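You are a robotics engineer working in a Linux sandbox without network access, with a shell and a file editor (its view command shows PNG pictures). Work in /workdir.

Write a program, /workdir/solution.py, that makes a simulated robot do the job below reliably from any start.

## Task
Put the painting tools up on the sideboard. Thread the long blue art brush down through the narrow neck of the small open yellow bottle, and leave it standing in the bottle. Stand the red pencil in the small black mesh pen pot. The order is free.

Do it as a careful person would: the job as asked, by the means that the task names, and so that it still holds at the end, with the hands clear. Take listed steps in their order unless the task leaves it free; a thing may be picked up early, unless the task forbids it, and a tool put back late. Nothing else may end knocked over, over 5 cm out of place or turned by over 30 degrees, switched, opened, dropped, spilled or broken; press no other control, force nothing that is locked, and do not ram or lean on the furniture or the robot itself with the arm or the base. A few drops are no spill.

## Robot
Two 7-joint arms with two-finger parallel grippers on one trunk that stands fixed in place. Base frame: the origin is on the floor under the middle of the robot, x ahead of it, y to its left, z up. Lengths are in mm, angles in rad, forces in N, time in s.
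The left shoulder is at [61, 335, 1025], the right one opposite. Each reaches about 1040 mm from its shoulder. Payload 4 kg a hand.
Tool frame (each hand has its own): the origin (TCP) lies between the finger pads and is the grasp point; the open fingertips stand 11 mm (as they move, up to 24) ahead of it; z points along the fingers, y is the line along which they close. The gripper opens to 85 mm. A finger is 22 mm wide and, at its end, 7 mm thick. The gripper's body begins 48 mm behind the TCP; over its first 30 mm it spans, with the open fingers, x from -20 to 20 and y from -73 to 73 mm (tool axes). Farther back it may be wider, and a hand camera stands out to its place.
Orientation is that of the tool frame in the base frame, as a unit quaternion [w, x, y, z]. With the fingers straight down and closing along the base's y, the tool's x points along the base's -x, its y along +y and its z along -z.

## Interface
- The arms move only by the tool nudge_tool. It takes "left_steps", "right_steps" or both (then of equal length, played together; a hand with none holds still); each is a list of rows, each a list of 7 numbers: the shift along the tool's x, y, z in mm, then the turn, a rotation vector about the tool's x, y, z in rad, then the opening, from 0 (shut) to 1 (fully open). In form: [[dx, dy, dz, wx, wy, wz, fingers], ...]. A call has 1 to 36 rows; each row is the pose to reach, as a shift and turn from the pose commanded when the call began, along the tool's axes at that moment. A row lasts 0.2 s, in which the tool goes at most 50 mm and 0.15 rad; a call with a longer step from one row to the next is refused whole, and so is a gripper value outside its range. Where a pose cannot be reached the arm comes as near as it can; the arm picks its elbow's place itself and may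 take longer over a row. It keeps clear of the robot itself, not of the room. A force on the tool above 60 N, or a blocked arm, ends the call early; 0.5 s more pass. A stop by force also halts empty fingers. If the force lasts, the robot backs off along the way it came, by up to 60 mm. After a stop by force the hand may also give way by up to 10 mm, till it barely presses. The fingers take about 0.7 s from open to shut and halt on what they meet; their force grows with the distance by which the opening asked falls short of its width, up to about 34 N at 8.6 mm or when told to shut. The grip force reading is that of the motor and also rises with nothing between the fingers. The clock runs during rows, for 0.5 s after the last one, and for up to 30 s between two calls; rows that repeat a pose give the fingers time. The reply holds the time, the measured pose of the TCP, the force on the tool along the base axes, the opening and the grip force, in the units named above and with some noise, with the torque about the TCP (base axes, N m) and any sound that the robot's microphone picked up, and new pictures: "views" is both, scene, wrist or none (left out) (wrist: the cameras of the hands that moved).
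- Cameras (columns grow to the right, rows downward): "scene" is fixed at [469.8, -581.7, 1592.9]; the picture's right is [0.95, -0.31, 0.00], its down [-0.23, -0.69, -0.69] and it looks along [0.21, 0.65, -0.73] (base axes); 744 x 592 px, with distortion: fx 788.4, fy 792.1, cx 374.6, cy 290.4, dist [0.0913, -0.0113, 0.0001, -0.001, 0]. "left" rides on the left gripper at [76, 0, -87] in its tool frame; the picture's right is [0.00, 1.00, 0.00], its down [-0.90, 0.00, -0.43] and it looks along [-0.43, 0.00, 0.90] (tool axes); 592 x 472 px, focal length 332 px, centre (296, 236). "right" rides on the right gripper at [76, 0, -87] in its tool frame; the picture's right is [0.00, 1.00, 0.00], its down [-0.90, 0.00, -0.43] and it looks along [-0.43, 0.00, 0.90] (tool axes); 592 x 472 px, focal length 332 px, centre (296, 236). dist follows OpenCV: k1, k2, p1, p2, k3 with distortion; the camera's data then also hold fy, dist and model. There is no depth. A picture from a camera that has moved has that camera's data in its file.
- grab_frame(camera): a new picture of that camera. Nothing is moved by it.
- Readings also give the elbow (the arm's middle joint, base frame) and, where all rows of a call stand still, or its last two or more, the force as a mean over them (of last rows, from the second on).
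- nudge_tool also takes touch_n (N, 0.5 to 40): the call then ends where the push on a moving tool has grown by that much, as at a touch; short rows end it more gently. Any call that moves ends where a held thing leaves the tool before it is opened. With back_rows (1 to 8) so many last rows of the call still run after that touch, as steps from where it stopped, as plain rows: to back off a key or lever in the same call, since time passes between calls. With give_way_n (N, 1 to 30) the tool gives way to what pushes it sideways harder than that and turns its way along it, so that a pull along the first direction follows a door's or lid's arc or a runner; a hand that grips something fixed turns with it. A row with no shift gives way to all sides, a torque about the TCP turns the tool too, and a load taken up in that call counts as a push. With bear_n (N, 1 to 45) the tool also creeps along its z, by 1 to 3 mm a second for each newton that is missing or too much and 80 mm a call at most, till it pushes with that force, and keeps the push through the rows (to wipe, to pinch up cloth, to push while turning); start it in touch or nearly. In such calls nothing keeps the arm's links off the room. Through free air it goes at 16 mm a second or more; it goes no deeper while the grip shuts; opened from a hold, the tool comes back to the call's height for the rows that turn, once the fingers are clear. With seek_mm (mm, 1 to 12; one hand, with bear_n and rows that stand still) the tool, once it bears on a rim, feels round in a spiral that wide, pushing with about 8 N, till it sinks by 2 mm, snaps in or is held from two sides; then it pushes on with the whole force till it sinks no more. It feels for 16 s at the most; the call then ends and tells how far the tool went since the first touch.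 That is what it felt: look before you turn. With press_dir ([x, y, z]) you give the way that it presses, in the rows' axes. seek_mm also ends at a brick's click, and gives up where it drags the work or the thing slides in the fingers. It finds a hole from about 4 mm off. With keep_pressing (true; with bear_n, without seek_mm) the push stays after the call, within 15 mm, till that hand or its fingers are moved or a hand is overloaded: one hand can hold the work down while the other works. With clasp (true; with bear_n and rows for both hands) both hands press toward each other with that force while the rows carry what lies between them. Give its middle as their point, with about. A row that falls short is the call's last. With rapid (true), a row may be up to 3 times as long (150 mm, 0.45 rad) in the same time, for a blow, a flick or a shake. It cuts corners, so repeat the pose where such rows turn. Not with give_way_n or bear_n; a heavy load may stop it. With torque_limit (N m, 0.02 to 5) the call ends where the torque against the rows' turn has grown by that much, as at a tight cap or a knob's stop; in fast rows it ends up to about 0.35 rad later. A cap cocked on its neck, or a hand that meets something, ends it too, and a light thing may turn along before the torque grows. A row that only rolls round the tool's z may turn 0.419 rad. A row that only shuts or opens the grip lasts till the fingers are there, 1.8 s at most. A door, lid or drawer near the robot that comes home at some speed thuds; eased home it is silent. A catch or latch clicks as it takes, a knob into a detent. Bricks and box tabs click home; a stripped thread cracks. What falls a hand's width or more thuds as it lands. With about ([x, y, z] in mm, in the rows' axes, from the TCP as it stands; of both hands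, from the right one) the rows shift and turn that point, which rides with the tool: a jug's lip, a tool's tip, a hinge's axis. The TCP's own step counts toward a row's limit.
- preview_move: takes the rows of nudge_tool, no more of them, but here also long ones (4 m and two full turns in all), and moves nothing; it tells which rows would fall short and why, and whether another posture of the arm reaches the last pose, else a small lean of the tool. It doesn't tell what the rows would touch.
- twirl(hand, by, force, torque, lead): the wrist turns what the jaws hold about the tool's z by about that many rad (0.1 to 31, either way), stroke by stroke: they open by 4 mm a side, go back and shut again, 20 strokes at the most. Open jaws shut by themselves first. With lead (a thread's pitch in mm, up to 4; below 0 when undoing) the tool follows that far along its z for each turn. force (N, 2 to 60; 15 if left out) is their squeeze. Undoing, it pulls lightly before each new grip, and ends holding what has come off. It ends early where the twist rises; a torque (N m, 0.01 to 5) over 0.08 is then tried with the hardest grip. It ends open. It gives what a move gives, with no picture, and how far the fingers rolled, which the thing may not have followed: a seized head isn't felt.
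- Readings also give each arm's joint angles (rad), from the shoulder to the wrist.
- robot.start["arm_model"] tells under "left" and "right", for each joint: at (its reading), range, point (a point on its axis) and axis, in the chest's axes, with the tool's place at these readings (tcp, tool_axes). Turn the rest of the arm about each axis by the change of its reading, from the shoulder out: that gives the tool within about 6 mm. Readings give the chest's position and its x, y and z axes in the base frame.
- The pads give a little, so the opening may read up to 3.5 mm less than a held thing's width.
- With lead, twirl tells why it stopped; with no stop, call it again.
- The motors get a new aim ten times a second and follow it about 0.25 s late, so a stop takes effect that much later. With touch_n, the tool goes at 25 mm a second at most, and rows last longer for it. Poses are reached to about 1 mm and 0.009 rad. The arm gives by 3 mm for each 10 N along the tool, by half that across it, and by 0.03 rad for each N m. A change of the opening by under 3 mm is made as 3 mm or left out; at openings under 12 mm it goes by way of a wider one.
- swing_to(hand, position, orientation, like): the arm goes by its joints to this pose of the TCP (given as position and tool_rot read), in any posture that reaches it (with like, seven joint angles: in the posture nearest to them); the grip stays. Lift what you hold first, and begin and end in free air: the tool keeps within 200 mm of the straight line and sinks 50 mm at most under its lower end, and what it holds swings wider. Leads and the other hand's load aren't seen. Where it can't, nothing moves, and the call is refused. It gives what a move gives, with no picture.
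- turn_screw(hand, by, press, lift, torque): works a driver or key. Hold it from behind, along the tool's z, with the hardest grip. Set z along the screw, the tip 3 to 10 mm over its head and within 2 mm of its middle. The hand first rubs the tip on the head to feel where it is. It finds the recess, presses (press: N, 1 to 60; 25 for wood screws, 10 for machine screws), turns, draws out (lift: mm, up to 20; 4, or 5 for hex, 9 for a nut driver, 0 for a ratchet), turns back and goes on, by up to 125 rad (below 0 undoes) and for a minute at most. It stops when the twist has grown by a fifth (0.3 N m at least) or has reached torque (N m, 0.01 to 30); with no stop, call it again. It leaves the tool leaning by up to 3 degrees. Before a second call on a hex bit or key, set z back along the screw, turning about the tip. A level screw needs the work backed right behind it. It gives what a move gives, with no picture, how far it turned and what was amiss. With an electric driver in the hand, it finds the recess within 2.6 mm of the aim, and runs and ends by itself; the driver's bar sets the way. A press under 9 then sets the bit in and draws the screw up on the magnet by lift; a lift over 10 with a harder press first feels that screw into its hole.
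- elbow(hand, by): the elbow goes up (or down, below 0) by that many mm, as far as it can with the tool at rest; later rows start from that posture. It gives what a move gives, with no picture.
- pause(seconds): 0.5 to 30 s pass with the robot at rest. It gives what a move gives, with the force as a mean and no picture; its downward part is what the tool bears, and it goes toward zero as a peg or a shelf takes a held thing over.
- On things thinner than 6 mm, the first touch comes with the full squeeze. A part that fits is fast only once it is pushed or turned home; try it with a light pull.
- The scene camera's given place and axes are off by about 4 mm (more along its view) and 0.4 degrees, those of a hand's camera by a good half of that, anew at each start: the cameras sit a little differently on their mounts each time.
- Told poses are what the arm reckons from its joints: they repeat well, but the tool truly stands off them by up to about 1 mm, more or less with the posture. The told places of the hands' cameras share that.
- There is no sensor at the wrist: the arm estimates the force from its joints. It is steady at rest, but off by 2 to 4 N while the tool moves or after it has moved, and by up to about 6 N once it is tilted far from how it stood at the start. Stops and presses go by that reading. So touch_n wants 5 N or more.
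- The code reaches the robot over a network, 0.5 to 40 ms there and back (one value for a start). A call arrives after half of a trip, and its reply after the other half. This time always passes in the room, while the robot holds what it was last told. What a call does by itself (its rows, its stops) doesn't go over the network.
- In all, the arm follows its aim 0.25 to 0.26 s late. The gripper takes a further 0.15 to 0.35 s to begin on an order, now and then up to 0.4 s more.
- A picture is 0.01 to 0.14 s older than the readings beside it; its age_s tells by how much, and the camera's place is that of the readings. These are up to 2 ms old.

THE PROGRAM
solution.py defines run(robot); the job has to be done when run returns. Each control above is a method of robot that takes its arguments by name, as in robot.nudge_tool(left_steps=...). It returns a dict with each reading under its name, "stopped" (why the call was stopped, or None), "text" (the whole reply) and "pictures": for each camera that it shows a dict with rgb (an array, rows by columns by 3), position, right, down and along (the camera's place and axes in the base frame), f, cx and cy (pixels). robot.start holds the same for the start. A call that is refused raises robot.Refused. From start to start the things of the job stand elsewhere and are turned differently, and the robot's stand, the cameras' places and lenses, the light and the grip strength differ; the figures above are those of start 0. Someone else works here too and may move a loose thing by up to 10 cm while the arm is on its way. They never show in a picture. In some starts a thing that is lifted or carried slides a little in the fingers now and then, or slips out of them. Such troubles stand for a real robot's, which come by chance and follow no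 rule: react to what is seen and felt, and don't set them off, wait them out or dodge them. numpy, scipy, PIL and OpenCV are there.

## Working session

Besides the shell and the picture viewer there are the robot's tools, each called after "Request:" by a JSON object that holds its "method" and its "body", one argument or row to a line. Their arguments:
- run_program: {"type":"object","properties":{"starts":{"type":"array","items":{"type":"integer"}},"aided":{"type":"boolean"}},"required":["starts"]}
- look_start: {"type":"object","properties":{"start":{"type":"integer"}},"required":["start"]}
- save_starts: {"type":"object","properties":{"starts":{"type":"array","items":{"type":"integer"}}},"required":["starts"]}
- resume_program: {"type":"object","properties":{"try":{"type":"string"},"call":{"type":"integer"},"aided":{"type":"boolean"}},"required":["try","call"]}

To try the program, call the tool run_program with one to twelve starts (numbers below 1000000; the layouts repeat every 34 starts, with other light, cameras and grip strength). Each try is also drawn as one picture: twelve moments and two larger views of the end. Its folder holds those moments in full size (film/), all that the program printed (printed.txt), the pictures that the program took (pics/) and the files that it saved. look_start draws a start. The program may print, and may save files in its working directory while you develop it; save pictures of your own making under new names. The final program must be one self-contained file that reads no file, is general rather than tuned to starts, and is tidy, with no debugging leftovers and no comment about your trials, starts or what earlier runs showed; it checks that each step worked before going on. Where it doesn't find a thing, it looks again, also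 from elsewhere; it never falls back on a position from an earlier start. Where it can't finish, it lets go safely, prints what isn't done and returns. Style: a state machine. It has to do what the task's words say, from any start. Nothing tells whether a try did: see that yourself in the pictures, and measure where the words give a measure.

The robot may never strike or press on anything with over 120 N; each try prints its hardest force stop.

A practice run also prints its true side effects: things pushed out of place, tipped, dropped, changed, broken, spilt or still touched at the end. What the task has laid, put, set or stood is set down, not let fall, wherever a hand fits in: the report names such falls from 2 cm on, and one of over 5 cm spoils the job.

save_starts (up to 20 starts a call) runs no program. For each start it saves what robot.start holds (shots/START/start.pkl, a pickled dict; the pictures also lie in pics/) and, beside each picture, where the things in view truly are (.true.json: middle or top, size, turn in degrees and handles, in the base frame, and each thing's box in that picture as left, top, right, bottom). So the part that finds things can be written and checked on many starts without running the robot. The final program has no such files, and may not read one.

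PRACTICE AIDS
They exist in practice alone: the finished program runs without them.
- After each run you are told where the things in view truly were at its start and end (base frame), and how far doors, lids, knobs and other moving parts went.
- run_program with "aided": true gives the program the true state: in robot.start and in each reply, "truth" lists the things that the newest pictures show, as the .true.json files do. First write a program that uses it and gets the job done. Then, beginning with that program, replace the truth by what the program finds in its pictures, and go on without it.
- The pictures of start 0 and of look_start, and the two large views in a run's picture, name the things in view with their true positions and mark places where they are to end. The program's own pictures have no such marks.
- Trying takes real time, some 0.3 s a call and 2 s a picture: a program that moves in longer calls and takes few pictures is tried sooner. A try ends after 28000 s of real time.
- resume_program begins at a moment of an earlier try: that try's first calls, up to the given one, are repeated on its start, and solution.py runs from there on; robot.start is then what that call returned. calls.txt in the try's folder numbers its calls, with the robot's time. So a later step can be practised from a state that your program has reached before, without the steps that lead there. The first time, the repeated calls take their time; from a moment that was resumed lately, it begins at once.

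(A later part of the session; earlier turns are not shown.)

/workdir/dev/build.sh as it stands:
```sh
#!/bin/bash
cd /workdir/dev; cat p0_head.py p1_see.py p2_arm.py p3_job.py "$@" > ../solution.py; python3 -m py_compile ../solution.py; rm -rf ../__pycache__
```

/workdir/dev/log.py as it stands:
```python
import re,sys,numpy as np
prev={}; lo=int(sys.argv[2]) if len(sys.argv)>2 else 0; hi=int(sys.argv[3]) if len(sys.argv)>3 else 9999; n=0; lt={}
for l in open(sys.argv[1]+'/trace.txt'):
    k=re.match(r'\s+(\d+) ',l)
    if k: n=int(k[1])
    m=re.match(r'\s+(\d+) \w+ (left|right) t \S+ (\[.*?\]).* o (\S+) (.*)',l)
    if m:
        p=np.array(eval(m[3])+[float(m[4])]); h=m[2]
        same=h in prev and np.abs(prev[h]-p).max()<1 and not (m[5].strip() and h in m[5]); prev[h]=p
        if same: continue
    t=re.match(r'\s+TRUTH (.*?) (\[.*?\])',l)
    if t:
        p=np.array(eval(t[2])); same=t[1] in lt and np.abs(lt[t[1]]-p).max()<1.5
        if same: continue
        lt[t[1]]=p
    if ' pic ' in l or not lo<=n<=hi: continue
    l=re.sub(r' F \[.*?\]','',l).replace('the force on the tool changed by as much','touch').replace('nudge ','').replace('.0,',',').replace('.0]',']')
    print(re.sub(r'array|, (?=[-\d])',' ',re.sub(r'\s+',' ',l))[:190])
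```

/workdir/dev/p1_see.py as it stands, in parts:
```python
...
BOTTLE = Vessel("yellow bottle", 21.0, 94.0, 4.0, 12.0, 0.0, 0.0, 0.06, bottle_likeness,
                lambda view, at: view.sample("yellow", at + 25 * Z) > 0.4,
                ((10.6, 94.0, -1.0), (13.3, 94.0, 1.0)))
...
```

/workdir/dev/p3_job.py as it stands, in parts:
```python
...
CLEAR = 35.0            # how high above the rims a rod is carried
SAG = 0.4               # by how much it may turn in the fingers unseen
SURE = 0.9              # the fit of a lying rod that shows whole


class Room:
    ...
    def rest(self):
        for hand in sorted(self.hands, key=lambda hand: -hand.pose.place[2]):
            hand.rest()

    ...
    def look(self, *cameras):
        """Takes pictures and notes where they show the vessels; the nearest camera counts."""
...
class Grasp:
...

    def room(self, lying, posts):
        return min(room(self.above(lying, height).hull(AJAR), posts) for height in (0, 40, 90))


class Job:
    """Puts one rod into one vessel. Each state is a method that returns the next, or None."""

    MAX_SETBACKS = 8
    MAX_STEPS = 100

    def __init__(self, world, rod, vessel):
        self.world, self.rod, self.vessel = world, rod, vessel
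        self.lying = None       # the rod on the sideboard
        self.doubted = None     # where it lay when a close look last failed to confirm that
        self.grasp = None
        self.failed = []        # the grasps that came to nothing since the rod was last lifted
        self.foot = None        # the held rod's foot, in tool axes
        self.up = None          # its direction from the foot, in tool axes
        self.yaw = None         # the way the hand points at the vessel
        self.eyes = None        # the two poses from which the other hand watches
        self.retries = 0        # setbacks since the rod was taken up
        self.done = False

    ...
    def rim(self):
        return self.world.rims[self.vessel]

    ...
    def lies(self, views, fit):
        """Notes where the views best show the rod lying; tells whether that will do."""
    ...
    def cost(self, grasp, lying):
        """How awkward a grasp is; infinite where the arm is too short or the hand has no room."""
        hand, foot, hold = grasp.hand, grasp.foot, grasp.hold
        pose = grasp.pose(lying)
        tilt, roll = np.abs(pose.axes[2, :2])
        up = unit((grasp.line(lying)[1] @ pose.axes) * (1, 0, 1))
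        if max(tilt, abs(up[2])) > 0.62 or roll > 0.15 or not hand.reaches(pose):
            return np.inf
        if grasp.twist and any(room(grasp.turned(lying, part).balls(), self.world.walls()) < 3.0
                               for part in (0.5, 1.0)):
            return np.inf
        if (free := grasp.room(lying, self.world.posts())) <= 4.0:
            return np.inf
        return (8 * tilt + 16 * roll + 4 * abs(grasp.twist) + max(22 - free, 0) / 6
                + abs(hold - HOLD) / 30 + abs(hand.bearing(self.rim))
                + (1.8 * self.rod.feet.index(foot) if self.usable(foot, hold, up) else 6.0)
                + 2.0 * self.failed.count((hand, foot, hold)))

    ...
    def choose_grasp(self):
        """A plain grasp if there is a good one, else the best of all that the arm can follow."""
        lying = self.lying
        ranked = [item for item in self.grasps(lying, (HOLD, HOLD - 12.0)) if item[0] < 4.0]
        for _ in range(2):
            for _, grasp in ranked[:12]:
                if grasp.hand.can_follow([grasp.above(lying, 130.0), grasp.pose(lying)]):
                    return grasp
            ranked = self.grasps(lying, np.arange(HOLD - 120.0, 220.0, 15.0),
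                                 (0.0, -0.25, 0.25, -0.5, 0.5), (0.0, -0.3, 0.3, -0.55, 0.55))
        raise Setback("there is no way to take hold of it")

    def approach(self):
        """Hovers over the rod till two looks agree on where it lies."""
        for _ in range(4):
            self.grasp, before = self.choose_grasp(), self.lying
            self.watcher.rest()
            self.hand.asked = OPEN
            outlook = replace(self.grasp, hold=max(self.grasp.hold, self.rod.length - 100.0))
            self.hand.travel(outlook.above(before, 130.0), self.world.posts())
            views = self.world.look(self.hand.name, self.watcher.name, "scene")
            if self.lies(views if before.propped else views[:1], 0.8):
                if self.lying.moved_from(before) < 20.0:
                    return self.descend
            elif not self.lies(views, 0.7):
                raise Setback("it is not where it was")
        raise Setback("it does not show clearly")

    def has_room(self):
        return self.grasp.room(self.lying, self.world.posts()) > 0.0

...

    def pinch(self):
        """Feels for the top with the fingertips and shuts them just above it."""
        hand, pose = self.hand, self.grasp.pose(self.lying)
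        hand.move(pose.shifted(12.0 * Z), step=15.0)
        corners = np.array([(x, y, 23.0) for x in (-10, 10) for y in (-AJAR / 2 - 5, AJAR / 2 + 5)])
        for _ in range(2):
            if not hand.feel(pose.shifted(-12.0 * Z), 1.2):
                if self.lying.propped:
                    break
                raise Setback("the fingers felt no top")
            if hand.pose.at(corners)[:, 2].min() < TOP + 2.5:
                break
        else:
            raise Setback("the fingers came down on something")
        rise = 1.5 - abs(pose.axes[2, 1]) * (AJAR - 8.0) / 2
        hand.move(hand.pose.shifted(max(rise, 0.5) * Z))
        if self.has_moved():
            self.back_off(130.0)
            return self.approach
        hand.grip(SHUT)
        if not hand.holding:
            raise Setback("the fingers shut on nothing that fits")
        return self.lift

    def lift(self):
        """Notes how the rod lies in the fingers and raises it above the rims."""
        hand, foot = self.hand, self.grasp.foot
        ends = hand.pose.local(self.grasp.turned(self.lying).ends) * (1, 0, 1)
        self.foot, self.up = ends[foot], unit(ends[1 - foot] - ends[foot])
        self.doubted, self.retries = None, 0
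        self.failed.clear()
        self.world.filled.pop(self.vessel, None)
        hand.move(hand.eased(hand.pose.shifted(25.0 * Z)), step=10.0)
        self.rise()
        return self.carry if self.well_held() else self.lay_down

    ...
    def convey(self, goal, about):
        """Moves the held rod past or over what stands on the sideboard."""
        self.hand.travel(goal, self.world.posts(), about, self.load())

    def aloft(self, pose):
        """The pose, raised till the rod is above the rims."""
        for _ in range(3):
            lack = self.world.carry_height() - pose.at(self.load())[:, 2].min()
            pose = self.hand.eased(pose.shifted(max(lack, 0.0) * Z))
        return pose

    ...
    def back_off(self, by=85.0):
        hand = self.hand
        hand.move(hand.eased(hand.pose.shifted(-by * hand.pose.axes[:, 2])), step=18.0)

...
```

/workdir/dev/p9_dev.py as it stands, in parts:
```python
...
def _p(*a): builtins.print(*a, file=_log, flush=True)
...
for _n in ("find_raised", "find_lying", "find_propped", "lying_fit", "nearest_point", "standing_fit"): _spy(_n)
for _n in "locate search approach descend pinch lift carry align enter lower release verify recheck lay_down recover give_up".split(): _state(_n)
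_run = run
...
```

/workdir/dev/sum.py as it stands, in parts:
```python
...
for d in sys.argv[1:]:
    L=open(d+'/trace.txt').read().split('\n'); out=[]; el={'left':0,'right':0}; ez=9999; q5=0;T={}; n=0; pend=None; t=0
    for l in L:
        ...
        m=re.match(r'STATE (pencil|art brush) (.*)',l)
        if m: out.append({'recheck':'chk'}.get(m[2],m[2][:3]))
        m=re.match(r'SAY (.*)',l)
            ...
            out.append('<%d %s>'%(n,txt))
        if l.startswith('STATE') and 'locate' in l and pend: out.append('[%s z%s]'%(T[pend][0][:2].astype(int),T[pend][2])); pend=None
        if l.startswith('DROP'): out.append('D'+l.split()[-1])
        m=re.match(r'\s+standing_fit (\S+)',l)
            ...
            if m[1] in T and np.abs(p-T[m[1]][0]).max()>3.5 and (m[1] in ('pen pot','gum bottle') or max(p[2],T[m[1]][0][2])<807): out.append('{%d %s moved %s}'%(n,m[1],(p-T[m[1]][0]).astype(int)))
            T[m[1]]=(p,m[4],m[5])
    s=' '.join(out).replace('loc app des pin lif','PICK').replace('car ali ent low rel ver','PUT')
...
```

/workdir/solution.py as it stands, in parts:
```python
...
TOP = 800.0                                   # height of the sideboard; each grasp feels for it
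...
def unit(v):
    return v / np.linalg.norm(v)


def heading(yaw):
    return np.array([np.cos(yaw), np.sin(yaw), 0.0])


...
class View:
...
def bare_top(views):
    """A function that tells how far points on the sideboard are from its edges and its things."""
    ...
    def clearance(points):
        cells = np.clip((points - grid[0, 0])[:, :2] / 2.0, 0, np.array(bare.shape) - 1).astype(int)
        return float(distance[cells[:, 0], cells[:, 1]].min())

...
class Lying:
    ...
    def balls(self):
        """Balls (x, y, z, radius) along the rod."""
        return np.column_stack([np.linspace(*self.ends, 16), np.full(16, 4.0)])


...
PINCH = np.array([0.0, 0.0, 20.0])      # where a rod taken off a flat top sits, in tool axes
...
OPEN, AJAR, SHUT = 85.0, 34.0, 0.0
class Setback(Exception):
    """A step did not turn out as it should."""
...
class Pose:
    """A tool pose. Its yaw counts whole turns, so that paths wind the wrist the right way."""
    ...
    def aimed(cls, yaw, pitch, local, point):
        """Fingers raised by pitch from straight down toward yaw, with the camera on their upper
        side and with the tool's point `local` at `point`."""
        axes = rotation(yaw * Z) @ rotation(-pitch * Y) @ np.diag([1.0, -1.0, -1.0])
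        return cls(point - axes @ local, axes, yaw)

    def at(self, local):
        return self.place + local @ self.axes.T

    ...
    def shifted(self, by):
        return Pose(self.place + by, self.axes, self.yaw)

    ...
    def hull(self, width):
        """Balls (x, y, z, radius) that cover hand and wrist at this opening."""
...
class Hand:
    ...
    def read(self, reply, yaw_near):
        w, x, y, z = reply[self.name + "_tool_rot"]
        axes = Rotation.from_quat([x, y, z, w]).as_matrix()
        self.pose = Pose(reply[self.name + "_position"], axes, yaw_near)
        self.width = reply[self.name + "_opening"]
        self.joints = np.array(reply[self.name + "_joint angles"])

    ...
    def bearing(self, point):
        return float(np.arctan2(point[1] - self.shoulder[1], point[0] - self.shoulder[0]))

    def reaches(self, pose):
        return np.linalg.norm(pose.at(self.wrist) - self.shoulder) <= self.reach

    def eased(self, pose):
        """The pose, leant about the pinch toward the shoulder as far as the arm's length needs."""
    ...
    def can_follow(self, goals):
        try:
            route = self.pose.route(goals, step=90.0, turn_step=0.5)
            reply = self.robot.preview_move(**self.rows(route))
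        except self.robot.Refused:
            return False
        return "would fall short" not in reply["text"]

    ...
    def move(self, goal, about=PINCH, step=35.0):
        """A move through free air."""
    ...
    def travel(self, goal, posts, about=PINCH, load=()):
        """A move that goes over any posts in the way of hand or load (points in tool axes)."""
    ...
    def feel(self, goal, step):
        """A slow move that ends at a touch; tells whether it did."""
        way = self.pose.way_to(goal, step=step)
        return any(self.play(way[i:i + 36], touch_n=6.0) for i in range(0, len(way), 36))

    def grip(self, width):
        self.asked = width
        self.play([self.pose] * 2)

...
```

View /tmp/m1.png

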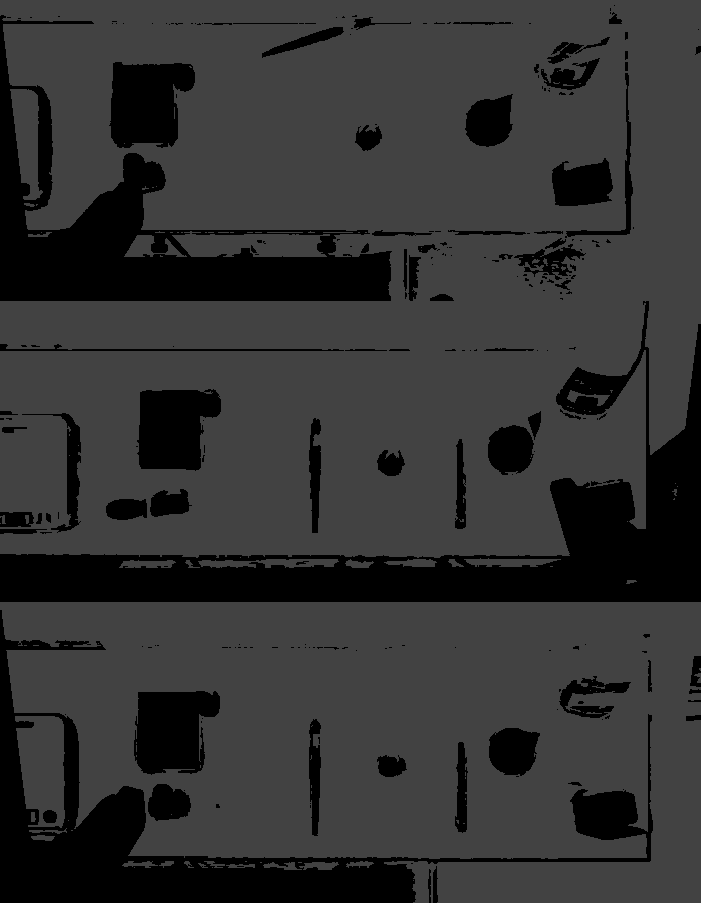

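```bash
cd /workdir && cp dev/p3_job.py dev/old/p3_job_v1.py && python3 - <<'E'
p='dev/p3_job.py'; s=open(p).read()
def rep(a,b):
    global s
    assert s.count(a)==1,(s.count(a),a); s=s.replace(a,b)
rep('''SURE = 0.9              # the fit of a lying rod that shows whole
''','''SURE = 0.9              # the fit of a lying rod that shows whole
WEAK = 6.0              # the strain from which a grasp cannot be trusted
''')
rep('''    def room(self, lying, posts):
        return min(room(self.above''','''    def strain(self, pose):
        """How far the hand leans and turns the rod: the more, the less of the pads is on it."""
        return np.abs(pose.axes[2, :2]) @ (8.0, 16.0) + 4.0 * abs(self.twist)

    def room(self, lying, posts):
        return min(room(self.above''')
rep('''        return (8 * tilt + 16 * roll + 4 * abs(grasp.twist) + max(22 - free, 0) / 6
''','''        return (grasp.strain(pose) + max(22 - free, 0) / 6
''')
rep('''    MAX_STEPS = 100
''','''    MAX_STEPS = 100
    MAX_DRAGS = 3
''')
rep('''        self.foot = None        # the held''','''        self.drags = 0          # how often it has been drawn nearer since then
        self.foot = None        # the held''')
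rep('''(0.0, -0.3, 0.3, -0.55, 0.55))
        raise Setback("there is no way to take hold of it")
''','''(0.0, -0.3, 0.3, -0.55, 0.55))
        return None
''')
rep('''            self.grasp, before = self.choose_grasp(), self.lying
''','''            self.grasp, before = self.choose_grasp(), self.lying
            weak = self.grasp is None or self.grasp.strain(self.grasp.pose(before)) > WEAK
            if weak and not before.propped and self.drags < self.MAX_DRAGS:
                return self.drag
            if self.grasp is None:
                raise Setback("there is no way to take hold of it")
''')
rep('''    def has_room(self):
''','''    def pulls(self, clearance):
        """Ways to draw the rod over bare top toward a shoulder, the best first, each as
        (cost, hand, its pose behind the rod, shift)."""
        points, posts, found = self.lying.balls()[:, :3], self.world.posts(), []
        across = unit(np.cross(Z, points[-1] - points[0]))
        for hand, point in product(self.world.hands, points[2:-2]):
            yaw = hand.bearing(point)
            way = -np.sign(across @ heading(yaw)) * across
            start = hand.eased(Pose.aimed(yaw, 0.0, PINCH, point - BEHIND * way))
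            if (way @ heading(yaw) > -0.5 or not hand.reaches(start)
                    or clearance(point - np.outer((BEHIND - 4.0, BEHIND + 4.0), way)) < 5.0):
                continue
            for length in np.arange(35.0, 100.0, 15.0):
                free = min(room(start.shifted(by * way).hull(SHUT), posts) for by in (0.0, length))
                if free < 10.0 or clearance(points + length * way) < 15.0:
                    break
                cost = np.linalg.norm(point - hand.shoulder) - length
                found.append((cost, hand, start, length * way))
        return sorted(found, key=lambda pull: pull[0])

    def drag(self):
        """Draws a rod that lies too far off for a firm grasp nearer, with the shut fingertips."""
        self.grasp, self.drags = None, self.drags + 1
        self.world.rest()
        views = self.world.look("scene", "left", "right")
        if not self.lies(views, 0.7):
            raise Setback("it is not where it was")
        for _, hand, start, shift in self.pulls(bare_top(views))[:12]:
            above = hand.eased(start.shifted(70.0 * Z + BEHIND * unit(shift)))
            if hand.can_follow([above, start, start.shifted(shift)]):
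                hand.grip(SHUT)
                hand.travel(above, self.world.posts())
                if hand.feel(start.shifted(14.0 * Z), 3.0):
                    raise Setback("the fingers came down on something")
                self.touch_down(hand, start)
                hand.move(hand.pose.shifted(2.5 * Z))
                hand.feel(hand.pose.shifted(shift), 4.0)
                hand.move(hand.eased(hand.pose.shifted(30.0 * Z - 10.0 * unit(shift))), step=8.0)
                return self.locate
        self.drags = self.MAX_DRAGS
        return self.approach

    def has_room(self):
''')
rep('''    def pinch(self):
        """Feels for the top with the fingertips and shuts them just above it."""
        hand, pose = self.hand, self.grasp.pose(self.lying)
        hand.move(pose.shifted(12.0 * Z), step=15.0)
        corners = np.array([(x, y, 23.0) for x in (-10, 10) for y in (-AJAR / 2 - 5, AJAR / 2 + 5)])
        for _ in range(2):
            if not hand.feel(pose.shifted(-12.0 * Z), 1.2):
                if self.lying.propped:
                    break
                raise Setback("the fingers felt no top")
            if hand.pose.at(corners)[:, 2].min() < TOP + 2.5:
                break
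        else:
            raise Setback("the fingers came down on something")
''','''    def touch_down(self, hand, pose):
        """Feels for the top with the fingertips, at about that pose."""
        half = hand.asked / 2 + 5.0
        corners = np.array([(x, y, 23.0) for x in (-10.0, 10.0) for y in (-half, half)])
        for _ in range(2):
            if not hand.feel(pose.shifted(-12.0 * Z), 1.2):
                if self.lying.propped:
                    return
                raise Setback("the fingers felt no top")
            if hand.pose.at(corners)[:, 2].min() < TOP + 2.5:
                return
        raise Setback("the fingers came down on something")

    def pinch(self):
        """Shuts the fingers on the rod with their tips just above the top."""
        hand, pose = self.hand, self.grasp.pose(self.lying)
        hand.move(pose.shifted(12.0 * Z), step=15.0)
        self.touch_down(hand, pose)
''')
rep('''        self.doubted, self.retries = None, 0
''','''        self.doubted, self.drags, self.retries = None, 0, 0
''')
rep('''SAG = 0.4 ''','''BEHIND = 26.0           # how far behind a lying rod the fingertips come down to drag it
SAG = 0.4 ''')
open(p,'w').write(s)
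E
sed -i 's/"locate search approach descend/"locate search approach drag descend/' dev/p9_dev.py; dev/build.sh p9_dev.py; sed -n '/^HOLD/,/^WEAK/p' solution.py
```

```text
HOLD = 135.0            # from the foot to the pinch: the fingers then stay well above the rim
CLEAR = 35.0            # how high above the rims a rod is carried
BEHIND = 26.0           # how far behind a lying rod the fingertips come down to drag it
SAG = 0.4               # by how much it may turn in the fingers unseen
SURE = 0.9              # the fit of a lying rod that shows whole
WEAK = 6.0              # the strain from which a grasp cannot be trusted
```

Request:
{"method": "resume_program", "body": {
  "try": "017_start1012",
  "call": 188,
  "aided": true
}}

```text
start 1012: the program ran to its end; ended at 496 s after 155 calls; force stops 0; side effects: none; picture: runs/021_start1012/film.png
truly, at the start (base frame, mm): pencil middle [730.0, -170.0, 804.0], turned 0.0 degrees; pen pot middle [800.0, -270.0, 849.0], turned 0.0 degrees; art brush middle [750.0, 120.0, 805.0], turned 0.0 degrees; gum bottle middle [770.0, -30.0, 847.0], turned 0.0 degrees; index card middle [670.0, 250.0, 800.0], turned -86.0 degrees
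truly, at the end (base frame, mm): pencil middle [829.0, -260.0, 889.0], turned -160.0 degrees; pen pot middle [801.0, -270.0, 849.0], turned 0.0 degrees; art brush middle [776.0, -38.0, 916.0], turned -31.0 degrees; gum bottle middle [769.0, -30.0, 847.0], turned 0.0 degrees; index card middle [670.0, 250.0, 800.0], turned -86.0 degrees; rubber stamp middle [690.0, 410.0, 839.0], turned -80.0 degrees; sponge middle [680.0, -450.0, 816.0]; spray bottle trigger middle [894.0, -456.0, 1025.0], turned to -0.0 degrees (shut 0.0, open 20.0)
truly, parts that move: spray bottle trigger turns from 0 (shut) to 20 (open) degrees: -0 at the start, -0 to -0 on the way, -0 at the end; top sideboard drawer slides from 0 (shut) to 308 (open) mm: 0 at the start, 0 to 0 on the way, 0 at the end; middle sideboard drawer slides from 0 (shut) to 308 (open) mm: 0 at the start, 0 to 0 on the way, 0 at the end
Done: the pencil stands in the pen pot.
Done: the art brush stands in the yellow bottle.
```

```bash
cd /workdir && python3 dev/sum.py runs/021*; python3 dev/log.py runs/021_start1012 0 80 | grep -v "find_\|standing_fit" | sed -E 's/ q \[[^]]*\] el \[[^]]*\]//' | cut -c1-90 | head -70
```

```text
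021_start1012 loc (0.96) loc app dra {16 art brush moved [-91 -29   0]} loc app dra {34 art brush moved [-31  -9   0]} loc app des pin app des pin lif lay PICK PUT (1.00) chk (1.00) chk (1.00)
     t 495.1 n 155 elbow 344 390 1112 q5 1.5 [('pen', '79', '[803.0, 974.0]'), ('art', '89', '[804.0, 1028.0]')]
 TRUTH pencil [829 -260 889] -160.0 79 [803 974] 
 TRUTH pen pot [801 -270 849] 0.0 0 [800 898] 
 TRUTH art brush [969 73 804] -72.0 90 [797 811] 
 TRUTH gum bottle [770 -30 847] 0.0 0 [800 894] 
STATE pencil locate 
STATE art brush locate 
STATE art brush approach 
STATE art brush drag 
 11 left t 269.6 [510.2 275.3 1160.2] o 0.0 
 11 right t 269.6 [510 -275.2 1160.1] o 85.3 
 12 left t 273.4 [930.9 147.1 890.6] o 0.0 
 13 left t 278.1 [954.2 156 834.5] o 0.0 
 14 left t 281.3 [954.6 154.7 825.8] o 0.0 stopped in row 13 (left hand): touch as was ask
 15 left t 282.2 [954.8 154.7 827.5] o 0.0 
 16 left t 287.5 [864.3 125.3 828.7] o 0.0 
 TRUTH art brush [878 44 804] -79.0 87 [796 812] 
 17 left t 289.0 [874.2 127.9 857.7] o 0.0 
STATE art brush locate 
 18 left t 291.1 [873.9 127.9 1099.9] o 0.0 
 19 left t 293.0 [873.7 127.8 1099.7] o 84.8 
 20 swing left t 297.8 [510.5 274.9 1160.4] o 84.8 
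STATE art brush approach 
STATE art brush drag 
 29 left t 302.7 [510.3 275.1 1160.3] o 0.0 
 30 left t 306.3 [853.9 122.7 891.9] o 0.0 
 31 left t 311.0 [878.8 127.5 836.9] o 0.0 
 32 left t 314.5 [878.7 127.6 826.2] o 0.0 stopped in row 15 (left hand): touch as was ask
 33 left t 315.4 [879.1 127.7 828.2] o 0.0 
 34 left t 319.3 [816.1 114.6 829.4] o 0.0 
 TRUTH art brush [847 35 804] -63.0 88 [796 811] 
 35 left t 320.8 [825.5 116.9 858.3] o 0.0 
STATE art brush locate 
 36 left t 322.9 [822.9 117 1099.5] o 0.0 
 37 left t 324.8 [822.8 116.9 1099.2] o 84.8 
 38 swing left t 329.6 [509.6 275 1160.2] o 84.8 
STATE art brush approach 
 43 left t 336.2 [834.2 56.7 948.5] o 84.8 
STATE art brush descend 
 47 left t 338.8 [835.4 58.7 866.3] o 34.0 
STATE art brush pinch 
 50 left t 340.7 [838.4 54.5 832.6] o 34.0 
 51 left t 343.8 [839.1 54.1 825.6] o 34.0 stopped in row 13 (left hand): touch as was ask
 lying_fit 0.7899712814421739 
 55 left t 347.7 [809.8 116.6 937.6] o 34.0 
STATE art brush approach 
 57 left t 349.4 [837.6 54.9 949.8] o 84.8 
STATE art brush descend 
 61 left t 351.9 [835.9 59.2 865.8] o 33.6 
STATE art brush pinch 
 64 left t 353.9 [838.4 54.6 833.3] o 33.6 
 65 left t 357.1 [838.3 55 825.4] o 33.6 stopped in row 13 (left hand): touch as was asked
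 66 left t 358.0 [838.2 54.7 826.6] o 33.6 
 lying_fit 0.7915900051434055 
 69 left t 360.1 [838.4 54.7 827] o 7.1 
STATE art brush lift 
 70 left t 361.4 [838.1 54.5 851.9] o 7.1 
 TRUTH art brush [847 34 830] -64.0 91 [820 839] 
 71 left t 363.8 [836.3 56.2 1003.7] o 7.1 
 TRUTH art brush [848 32 985] -63.0 93 [960 1010] 
STATE art brush lay_down 
 75 left t 366.6 [757.8 169.5 1025.8] o 7.1 
 TRUTH art brush [760 147 1002] -86.0 96 [993 1011] 
 76 left t 374.3 [759.3 168.2 937.8] o 7.1 
 TRUTH art brush [760 146 913] -88.0 94 [900 926] 
 77 left t 382.0 [759.5 168.8 849.5] o 7.1 
 TRUTH art brush [759 148 823] -89.0 92 [805 842] 
 78 left t 385.0 [759.6 167.5 827.2] o 7.1 stopped in row 12 (left hand): touch as was ask
 TRUTH art brush [759 147 804] -89.0 92 [796 811] 
 79 left t 385.9 [759.5 167.9 828.7] o 7.1 
 80 left t 387.2 [759.5 167.9 828.7] o 34.0 
```

```bash
cd /workdir && cat > dev/p5_far.py <<'E'


# ---- DEV ONLY: leaves each rod once at a random far place
_lift5 = Job.lift
def lift5(self):
    r = _lift5(self)
    if getattr(self, "was_far", False): return r
    rng = np.random.default_rng(int(abs(self.hand.pose.place.sum() * 1000)))
    hand = self.hand; wall = self.world.rims[BOTTLE][0] + 235
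    middle = self.foot + self.up * self.rod.length / 2
    for _ in range(400):
        c = np.array([wall - rng.uniform(35, 130), self.rim[1] + rng.uniform(-20, 170), TOP + 13])
        yaw = rng.choice([-1, 1]) * rng.uniform(0.9, 1.9)
        pose = hand.eased(Pose.aimed(yaw, 0.0, middle, c))
        pts = pose.at(self.foot + np.linspace(0, self.rod.length, 12)[:, None] * self.up)
        pose = pose.shifted((TOP + 13 - pts[:, 2].min()) * Z)
        if pts[:, 0].max() > wall - 10 or np.ptp(pts[:, 2]) > 35 or not hand.reaches(pose): continue
        above = self.aloft(pose)
        if max((p.hull(AJAR)[:, 0] + p.hull(AJAR)[:, 3]).max() for p in (pose, above)) > wall + 5: continue
        if room(np.column_stack([pts, np.full(12, 4.0)]), self.world.posts()) < 20 or room(pose.hull(AJAR), self.world.posts()) < 20: continue
        if hand.can_follow([above, pose]): break
    else:
        _p("NOFAR"); self.was_far = True; return r
    _p("FAR", yaw, c)
    self.convey(above, PINCH); hand.move(pose, step=12.0)
    self.was_far = True
    hand.grip(16.0); hand.grip(AJAR); self.back_off()
    return self.locate
Job.lift = lift5
E
dev/build.sh p9_dev.py p5_far.py
python3 - <<'E'
p='/workdir/dev/sum.py'; s=open(p).read()
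s=s.replace("        if l.startswith('DROP')","        if l.startswith('FAR'): pend='pencil' if cur=='pencil' else 'art brush'; out.append('FAR')\n        if l.startswith('DROP')")
s=s.replace("if m: out.append({'recheck':'chk'}.get(m[2],m[2][:3]))","if m: out.append({'recheck':'chk'}.get(m[2],m[2][:3])); cur=m[1]")
s=s.replace("out.append('[%s z%s]'%(T[pend][0][:2].astype(int),T[pend][2])); pend=None","later=pend; pend=None")
s=s.replace("        m=re.match(r'\\s+standing_fit","        if later and l.startswith('STATE') and 'locate' not in l: out.insert(-1,'[%s %s %s]'%(later[-6:],T[later][0].astype(int),T[later][3])); later=None\n        m=re.match(r'\\s+standing_fit")
s=s.replace("T[m[1]]=(p,m[4],m[5])","T[m[1]]=(p,m[4],m[5],m[3])").replace("pend=None; t=0","pend=None; later=None; t=0")
open(p,'w').write(s)
E
python3 dev/sum.py runs/019*
```

```text
019_start1012 loc (0.96) loc app des pin app des pin lif {36 art brush moved [3 4 1]} <36 SLIP> rec loc [ brush [950  57 805] -58.0] app des pin app des pin lif <74 SLIP> rec loc [ brush [948  56 805] -57.0] app des pin app des pin lif lay <118 SLIP> rec loc [ brush [762 177 805] -57.0] app des pin lif PUT (1.00) chk (1.00) chk (1.00)
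     t 408.4 n 189 elbow 343 392 1109 q5 1.4 [('pen', '79', '[803.0, 974.0]'), ('art', '82', '[804.0, 1028.0]')]
```

Request:
{"method": "run_program", "body": {
  "starts": [94,68,74,76,77,86],
  "aided": true
}}

```text
start 94: the program ran to its end; ended at 172 s after 176 calls; force stops 0; side effects: none; picture: runs/022_start94/film.png
truly, at the start (base frame, mm): pencil middle [730.0, -170.0, 804.0], turned 0.0 degrees; pen pot middle [800.0, -270.0, 849.0], turned 0.0 degrees; art brush middle [750.0, 120.0, 805.0], turned 0.0 degrees; gum bottle middle [770.0, -30.0, 847.0], turned 0.0 degrees; index card middle [670.0, 250.0, 800.0], turned -86.0 degrees
truly, at the end (base frame, mm): pencil middle [966.0, -122.0, 804.0], turned 101.0 degrees; pen pot middle [800.0, -270.0, 849.0], turned 0.0 degrees; art brush middle [970.0, 118.0, 805.0], turned 76.0 degrees; gum bottle middle [770.0, -30.0, 847.0], turned 0.0 degrees; index card middle [670.0, 250.0, 800.0], turned -86.0 degrees; rubber stamp middle [690.0, 410.0, 839.0], turned -80.0 degrees; sponge middle [680.0, -450.0, 816.0]; spray bottle trigger middle [894.0, -456.0, 1025.0], turned to -0.0 degrees (shut 0.0, open 20.0)
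truly, parts that move: spray bottle trigger turns from 0 (shut) to 20 (open) degrees: -0 at the start, -0 to -0 on the way, -0 at the end; top sideboard drawer slides from 0 (shut) to 308 (open) mm: 0 at the start, 0 to 0 on the way, 0 at the end; right sideboard door turns from 0 (shut) to 108 (open) degrees: 0 at the start, 0 to 0 on the way, 0 at the end; middle sideboard drawer slides from 0 (shut) to 308 (open) mm: 0 at the start, 0 to 0 on the way, 0 at the end
The pencil: there is no way to take hold of it.
The pencil: there is no way to take hold of it.
The pencil: there is no way to take hold of it.
The pencil: there is no way to take hold of it.
The pencil: there is no way to take hold of it.
The pencil: there is no way to take hold of it.
The pencil: there is no way to take hold of it.
The pencil: there is no way to take hold of it.
The pencil: there is no way to take hold of it.
The art brush: there is no way to take hold of it.
The art brush: there is no way to take hold of it.
The art brush: there is no way to take hold of it.
The art brush: there is no way to take hold of it.
The art brush: there is no way to take hold of it.
The art brush: there is no way to take hold of it.
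The art brush: there is no way to take hold of it.
The art brush: there is no way to take hold of it.
The art brush: there is no way to take hold of it.
The pencil: there is no way to take hold of it.
The pencil: there is no way to take hold of it.
The pencil: there is no way to take hold of it.
The pencil: there is no way to take hold of it.
The pencil: there is no way to take hold of it.
The pencil: there is no way to take hold of it.
The pencil: there is no way to take hold of it.
The pencil: there is no way to take hold of it.
The pencil: there is no way to take hold of it.
The art brush: there is no way to take hold of it.
The art brush: there is no way to take hold of it.
The art brush: there is no way to take hold of it.
The art brush: there is no way to take hold of it.
The art brush: there is no way to take hold of it.
The art brush: there is no way to take hold of it.
The art brush: there is no way to take hold of it.
The art brush: there is no way to take hold of it.
The art brush: there is no way to take hold of it.
Not done: the pencil does not stand in the pen pot.
Not done: the art brush does not stand in the yellow bottle.

start 68: the program ran to its end; ended at 490 s after 304 calls; force stops 0; side effects: none; picture: runs/022_start68/film.png
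truly, at the start (base frame, mm): pencil middle [680.0, -120.0, 804.0], turned 0.0 degrees; pen pot middle [750.0, -220.0, 849.0], turned 0.0 degrees; art brush middle [700.0, 170.0, 805.0], turned 0.0 degrees; gum bottle middle [720.0, 20.0, 847.0], turned 0.0 degrees
truly, at the end (base frame, mm): pencil middle [779.0, -209.0, 889.0], turned -155.0 degrees; pen pot middle [751.0, -220.0, 849.0], turned 0.0 degrees; art brush middle [731.0, 12.0, 913.0], turned -35.0 degrees; gum bottle middle [720.0, 20.0, 847.0], turned 0.0 degrees; index card middle [620.0, 300.0, 800.0], turned -86.0 degrees; spray bottle trigger middle [844.0, -406.0, 1025.0], turned to -0.0 degrees (shut 0.0, open 20.0); sponge middle [630.0, -400.0, 816.0]; rubber stamp middle [640.0, 460.0, 839.0], turned -80.0 degrees; spray bottle middle [850.0, -370.0, 935.0], turned 80.0 degrees
truly, parts that move: spray bottle trigger turns from 0 (shut) to 20 (open) degrees: -0 at the start, -0 to -0 on the way, -0 at the end; top sideboard drawer slides from 0 (shut) to 308 (open) mm: 0 at the start, 0 to 0 on the way, 0 at the end; right sideboard door turns from 0 (shut) to 108 (open) degrees: 0 at the start, 0 to 0 on the way, 0 at the end; middle sideboard drawer slides from 0 (shut) to 308 (open) mm: 0 at the start, 0 to 0 on the way, 0 at the end
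The pencil: the fingers came down on something.
Done: the pencil stands in the pen pot.
Done: the art brush stands in the yellow bottle.

start 74: the program ran to its end; ended at 495 s after 310 calls; force stops 0; side effects: none; picture: runs/022_start74/film.png
truly, at the start (base frame, mm): pencil middle [680.0, -220.0, 804.0], turned 0.0 degrees; pen pot middle [750.0, -320.0, 849.0], turned 0.0 degrees; art brush middle [700.0, 70.0, 805.0], turned 0.0 degrees; gum bottle middle [720.0, -80.0, 847.0], turned 0.0 degrees; index card middle [620.0, 200.0, 800.0], turned -86.0 degrees; rubber stamp middle [640.0, 360.0, 839.0], turned -80.0 degrees
truly, at the end (base frame, mm): pencil middle [779.0, -311.0, 889.0], turned -161.0 degrees; pen pot middle [750.0, -320.0, 849.0], turned 0.0 degrees; art brush middle [728.0, -90.0, 913.0], turned -40.0 degrees; gum bottle middle [720.0, -80.0, 847.0], turned 0.0 degrees; rubber stamp middle [640.0, 360.0, 839.0], turned -80.0 degrees; index card middle [620.0, 200.0, 800.0], turned -86.0 degrees; spray bottle trigger middle [844.0, -506.0, 1025.0], turned to -0.0 degrees (shut 0.0, open 20.0); sponge middle [630.0, -500.0, 816.0]; ink pad middle [790.0, 360.0, 808.0], turned -90.0 degrees
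truly, parts that move: spray bottle trigger turns from 0 (shut) to 20 (open) degrees: -0 at the start, -0 to -0 on the way, -0 at the end; top sideboard drawer slides from 0 (shut) to 308 (open) mm: 0 at the start, 0 to 0 on the way, 0 at the end; right sideboard door turns from 0 (shut) to 108 (open) degrees: 0 at the start, 0 to 0 on the way, 0 at the end; middle sideboard drawer slides from 0 (shut) to 308 (open) mm: 0 at the start, 0 to 0 on the way, 0 at the end
The pencil: the fingers shut on nothing that fits.
The pencil: the fingers shut on nothing that fits.
Done: the pencil stands in the pen pot.
Done: the art brush stands in the yellow bottle.

start 76: the program ran to its end; ended at 287 s after 183 calls; force stops 1, the hardest at 79 N; side effects: none; picture: runs/022_start76/film.png
truly, at the start (base frame, mm): pencil middle [680.0, -70.0, 804.0], turned 0.0 degrees; pen pot middle [750.0, -170.0, 849.0], turned 0.0 degrees; art brush middle [700.0, 220.0, 805.0], turned 0.0 degrees; gum bottle middle [720.0, 70.0, 847.0], turned 0.0 degrees; sponge middle [630.0, -350.0, 816.0]
truly, at the end (base frame, mm): pencil middle [776.0, -155.0, 889.0], turned -149.0 degrees; pen pot middle [750.0, -171.0, 849.0], turned 0.0 degrees; art brush middle [729.0, 61.0, 913.0], turned -40.0 degrees; gum bottle middle [720.0, 70.0, 847.0], turned 0.0 degrees; spray bottle trigger middle [840.0, -361.0, 1025.0], turned to -0.0 degrees (shut 0.0, open 20.0); sponge middle [630.0, -350.0, 816.0]; index card middle [620.0, 350.0, 800.0], turned -86.0 degrees; rubber stamp middle [640.0, 510.0, 839.0], turned -80.0 degrees; spray bottle middle [847.0, -325.0, 935.0], turned 80.0 degrees
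truly, parts that move: spray bottle trigger turns from 0 (shut) to 20 (open) degrees: -0 at the start, -0 to -0 on the way, -0 at the end; top sideboard drawer slides from 0 (shut) to 308 (open) mm: 0 at the start, 0 to 0 on the way, 0 at the end; right sideboard door turns from 0 (shut) to 108 (open) degrees: 0 at the start, 0 to 0 on the way, 0 at the end; middle sideboard drawer slides from 0 (shut) to 308 (open) mm: 0 at the start, 0 to 0 on the way, 0 at the end
The pencil: the right arm was stopped on its way.
Done: the pencil stands in the pen pot.
Done: the art brush stands in the yellow bottle.

start 77: the program ran to its end; ended at 521 s after 352 calls; force stops 0; side effects: none; picture: runs/022_start77/film.png
truly, at the start (base frame, mm): pencil middle [680.0, -170.0, 804.0], turned 0.0 degrees; pen pot middle [750.0, -270.0, 849.0], turned 0.0 degrees; art brush middle [700.0, 120.0, 805.0], turned 0.0 degrees; gum bottle middle [720.0, -30.0, 847.0], turned 0.0 degrees; index card middle [620.0, 250.0, 800.0], turned -86.0 degrees; sponge middle [630.0, -450.0, 816.0]
truly, at the end (base frame, mm): pencil middle [780.0, -258.0, 889.0], turned -156.0 degrees; pen pot middle [752.0, -270.0, 849.0], turned 0.0 degrees; art brush middle [726.0, -37.0, 916.0], turned -44.0 degrees; gum bottle middle [719.0, -30.0, 847.0], turned 0.0 degrees; index card middle [620.0, 250.0, 800.0], turned -86.0 degrees; rubber stamp middle [640.0, 410.0, 839.0], turned -80.0 degrees; spray bottle trigger middle [844.0, -456.0, 1025.0], turned to -0.0 degrees (shut 0.0, open 20.0); sponge middle [630.0, -450.0, 816.0]
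truly, parts that move: spray bottle trigger turns from 0 (shut) to 20 (open) degrees: -0 at the start, -0 to -0 on the way, -0 at the end; top sideboard drawer slides from 0 (shut) to 308 (open) mm: 0 at the start, 0 to 0 on the way, 0 at the end; right sideboard door turns from 0 (shut) to 108 (open) degrees: 0 at the start, 0 to 0 on the way, 0 at the end; middle sideboard drawer slides from 0 (shut) to 308 (open) mm: 0 at the start, 0 to 0 on the way, 0 at the end
The pencil: the right arm fell short.
The pencil: the right arm fell short.
The pencil: the fingers shut on nothing that fits.
Done: the pencil stands in the pen pot.
Done: the art brush stands in the yellow bottle.

start 86: the program ran to its end; ended at 384 s after 249 calls; force stops 0; side effects: none; picture: runs/022_start86/film.png
truly, at the start (base frame, mm): pencil middle [680.0, -20.0, 804.0], turned 0.0 degrees; pen pot middle [750.0, -120.0, 849.0], turned 0.0 degrees; art brush middle [700.0, 270.0, 805.0], turned 0.0 degrees; gum bottle middle [720.0, 120.0, 847.0], turned 0.0 degrees; sponge middle [630.0, -300.0, 816.0]; index card middle [620.0, 400.0, 800.0], turned -86.0 degrees; spray bottle trigger middle [844.0, -306.0, 1025.0], turned to -0.0 degrees (shut 0.0, open 20.0)
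truly, at the end (base frame, mm): pencil middle [768.0, -143.0, 889.0], turned -49.0 degrees; pen pot middle [750.0, -119.0, 849.0], turned 0.0 degrees; art brush middle [729.0, 115.0, 916.0], turned -32.0 degrees; gum bottle middle [721.0, 120.0, 847.0], turned 0.0 degrees; spray bottle trigger middle [844.0, -306.0, 1025.0], turned to -0.0 degrees (shut 0.0, open 20.0); sponge middle [630.0, -300.0, 816.0]; index card middle [620.0, 400.0, 800.0], turned -86.0 degrees; spray bottle middle [850.0, -270.0, 935.0], turned 80.0 degrees
truly, parts that move: spray bottle trigger turns from 0 (shut) to 20 (open) degrees: -0 at the start, -0 to -0 on the way, -0 at the end; top sideboard drawer slides from 0 (shut) to 308 (open) mm: 0 at the start, 0 to 0 on the way, 0 at the end; right sideboard door turns from 0 (shut) to 108 (open) degrees: 0 at the start, 0 to 0 on the way, 0 at the end; middle sideboard drawer slides from 0 (shut) to 308 (open) mm: 0 at the start, 0 to 0 on the way, 0 at the end
Done: the pencil stands in the pen pot.
Done: the art brush stands in the yellow bottle.
```

```bash
cd /workdir && python3 dev/sum.py runs/022* | sed -E 's/(rec loc app <[0-9]+ there is no way to take hold of it> )+/NOWAY.. /g' | cut -c1-900; echo; python3 dev/log.py runs/022_start76 20 34 | grep -v "find_\|standing_fit" | cut -c1-170; grep -n FAR runs/022_start76/trace.txt
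```

```text
022_start68 loc app des pin {15 pencil moved [-51  22   0]} <17 the fingers came down on something> rec PICK FAR loc [pencil [ 910 -149  804] -79.0] app dra {64 pencil moved [-22  -5   0]} loc app dra {82 pencil moved [-25 -12   0]} loc app des pin {103 pencil moved [5 4 0]} lif car ali lay PICK PUT (0.96) PICK FAR loc [ brush [872 164 805] 81.0] app dra {234 art brush moved [-83  16  -2]} PICK PUT (1.00) chk (1.00) chk (1.00)
     t 489.2 n 304 elbow 433 493 1129 q5 1.5 [('pen', '88', '[803.0, 974.0]'), ('art', '102', '[802.0, 1024.0]')]
022_start74 PICK FAR loc [pencil [ 833 -184  804] -79.0] app des app dra {57 pencil moved [-26  -5   0]} loc app des pin {78 pencil moved [-5 -1  0]} <78 the fingers shut on nothing that f> rec {79 pencil moved [-5  0  0]} loc app des pin <100 the fingers shut on nothing that f> rec {101 pencil moved [-4  0  0]} PICK PUT (0.96) PICK FAR loc [ brush [908 -30 804] 68.0] app dra PICK lay PICK PUT (1.00) chk (1.00) chk (1.00)
     t 493.0 n 310 elbow 336 388 1133 q5 1.9 [('pen', '99', '[803.0, 974.0]'), ('art', '84', '[803.0, 1024.0]')]
022_start76 PICK FAR <28 the right arm was stopped on its w> rec PUT (0.92) loc [pencil [ 776 -155  889] -149.0] app des pin lif FAR loc [ brush [902 160 804] 82.0] app dra {113 art brush moved [-77  -1   0]} PICK PUT (1.00) chk (1.00) chk (1.00)
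     t 285.6 n 183 elbow 462 403 1141 q5 1.5 [('pen', '79', '[803.0, 974.0]'), ('art', '87', '[803.0, 1023.0]')]
022_start77 loc app des {12 pencil moved [38 36  0]} app des pin {34 pencil moved [0 4 0]} lif FAR <41 the right arm fell short.> rec car <44 the right arm fell short.> rec lay loc [pencil [ 660 -227  804] -90.0] app des pin lif FAR loc [pencil [ 895 -137  804] 99.0] app dra {102 pencil moved [-85 -14   0]} loc app des pin <123 the fingers shut on nothing that f> rec PICK lay PICK PUT (0.92) PICK FAR loc [ brush [884  47 805] 72.0] app dra {272 art brush moved [-64  21   0]} loc app dra app des pin {297 art brush moved [12 -2  0]} lif PUT (1.00) chk (1.00) chk (1.00)
     t 519.8 n 352 elbow 407 590 1130 q5 1.7 [('pen', '81', '[803.0, 974.0]'), ('art', '83', '[804.0, 1028.0]')]
022_start86 PICK FAR loc [pencil [847  37 804] 115.0] app des pin app des pin lif PUT (0.92) loc app des pin {123 art brush moved [0 4 0]} lif FAR loc [ brush [871 205 805] -97.0] app dra {148 art brush moved [-32  -5   0]} PICK lay loc app des pin {201 art brush moved [0 4 0]} lif PUT (1.00) chk (1.00) chk (1.00)
     t 382.6 n 249 elbow 387 487 1148 q5 1.9 [('pen', '80', '[804.0, 974.0]'), ('art', '82', '[804.0, 1028.0]')]
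022_start94 PICK FAR loc [pencil [ 966 -122  804] 101.0] app dra app <40 there is no way to take hold of it> NOWAY.. giv PICK FAR loc [ brush [970 118 805] 76.0] app dra app <98 there is no way to take hold of it> NOWAY.. giv loc app <125 there is no way to take hold of it> NOWAY.. giv loc app <152 there is no way to take hold of it> NOWAY.. giv <176 the pencil does not stand in the p> <176 the art brush does not stand in th>
     t 125.3 n 176 elbow 341 334 1129 q5 0.5 [('pen', '0', '[800.0, 808.0]'), ('art', '0', '[800.0, 810.0]')]

 20 right t 31.5 [632.1 -66.2 823.7] q [0.2 1 -0.5 1 0.5 1.2 2.5] el [409 -256 1248] o 7.1 
 TRUTH pencil [680 -67 804] 0.0 2 [800 808] 
STATE pencil lift 
 21 right t 32.8 [632.6 -66.5 848.7] q [0.2 1 -0.5 1 0.5 1.2 2.5] el [403 -258 1258] o 7.1 
 TRUTH pencil [680 -67 829] 0.0 2 [825 833] 
 22 right t 35.2 [632.6 -67 1004.4] q [0.3 0.9 -0.5 0.7 0.4 1.6 2.5] el [376 -248 1291] o 7.1 
 TRUTH pencil [680 -68 985] 0.0 2 [981 989] 
FAR -1.3984833965615997 [ 900.484 -160.355 813. ] 
 24 right t 36.3 [632.5 -66.9 1060.4] q [0.3 0.9 -0.5 0.4 0.4 1.8 2.6] el [376 -228 1283] o 7.1 
 TRUTH pencil [680 -67 1041] 0.0 3 [1037 1045] 
 25 right t 41.5 [782 -146.9 1058.9] q [0.2 0.9 -0.2 0.5 0.2 1.4 0.3] el [381 -256 1287] o 7.1 
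 TRUTH pencil [752 -173 1026] -145.0 23 [994 1057] 
 26 right t 45.6 [896.4 -207.3 1055.4] q [0.2 1 0.1 0.4 -0 1.1 -1.6] el [406 -271 1256] o 7.1 
 TRUTH pencil [901 -161 1036] 98.0 33 [1025 1048] 
 27 right t 46.7 [897.9 -208 1001.4] q [0.2 1 0.1 0.5 -0 1.1 -1.6] el [419 -270 1237] o 7.1 
 TRUTH pencil [902 -161 982] 99.0 30 [972 993] 
 28 left t 49.1 [510.3 273.8 1160.3] q [-0 -0.2 0 2.1 -0.5 0.5 0.6] el [-28 334 1436] o 85.2 stopped in row 10 (right hand): the force on the tool passed its limit at 79 
 28 right t 49.1 [908.6 -218.1 979.2] q [0.2 1.1 0.1 0.3 0.1 1.1 -1.6] el [433 -252 1202] o 7.1 stopped in row 10 (right hand): the force on the tool passed its limit at 
 TRUTH pencil [913 -175 953] 98.0 30 [931 976] 
SAY The pencil: the right arm was stopped on its way. 
STATE pencil recover 
 29 left t 50.5 [510.2 274.8 1160] q [-0 -0.2 0 2.1 -0.5 0.5 0.6] el [-28 334 1436] o 85.2 
 29 right t 50.5 [907.8 -211.7 1021.1] q [0.3 1 0.2 0.5 0.1 1 -1.6] el [411 -245 1240] o 7.1 
 TRUTH pencil [914 -169 995] 98.0 35 [970 1020] 
STATE pencil carry 
 32 right t 54.5 [725 -160.5 1019.2] q [0.2 0.9 -0.1 0.5 0.1 1.6 -0.1] el [392 -260 1274] o 7.1 
 TRUTH pencil [681 -167 993] -172.0 9 [978 1009] 
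 34 right t 59.0 [726.5 -167.9 1066.8] q [0.4 0.7 0.3 2.1 0 -1.2 -0.2] el [301 -230 1355] o 7.1 
 TRUTH pencil [747 -163 1020] 22.0 90 [934 1106] 
54:FAR -1.3984833965615997 [ 900.484 -160.355  813.   ]
227:FAR 1.424927406480152 [894.592 158.256 813.   ]
```

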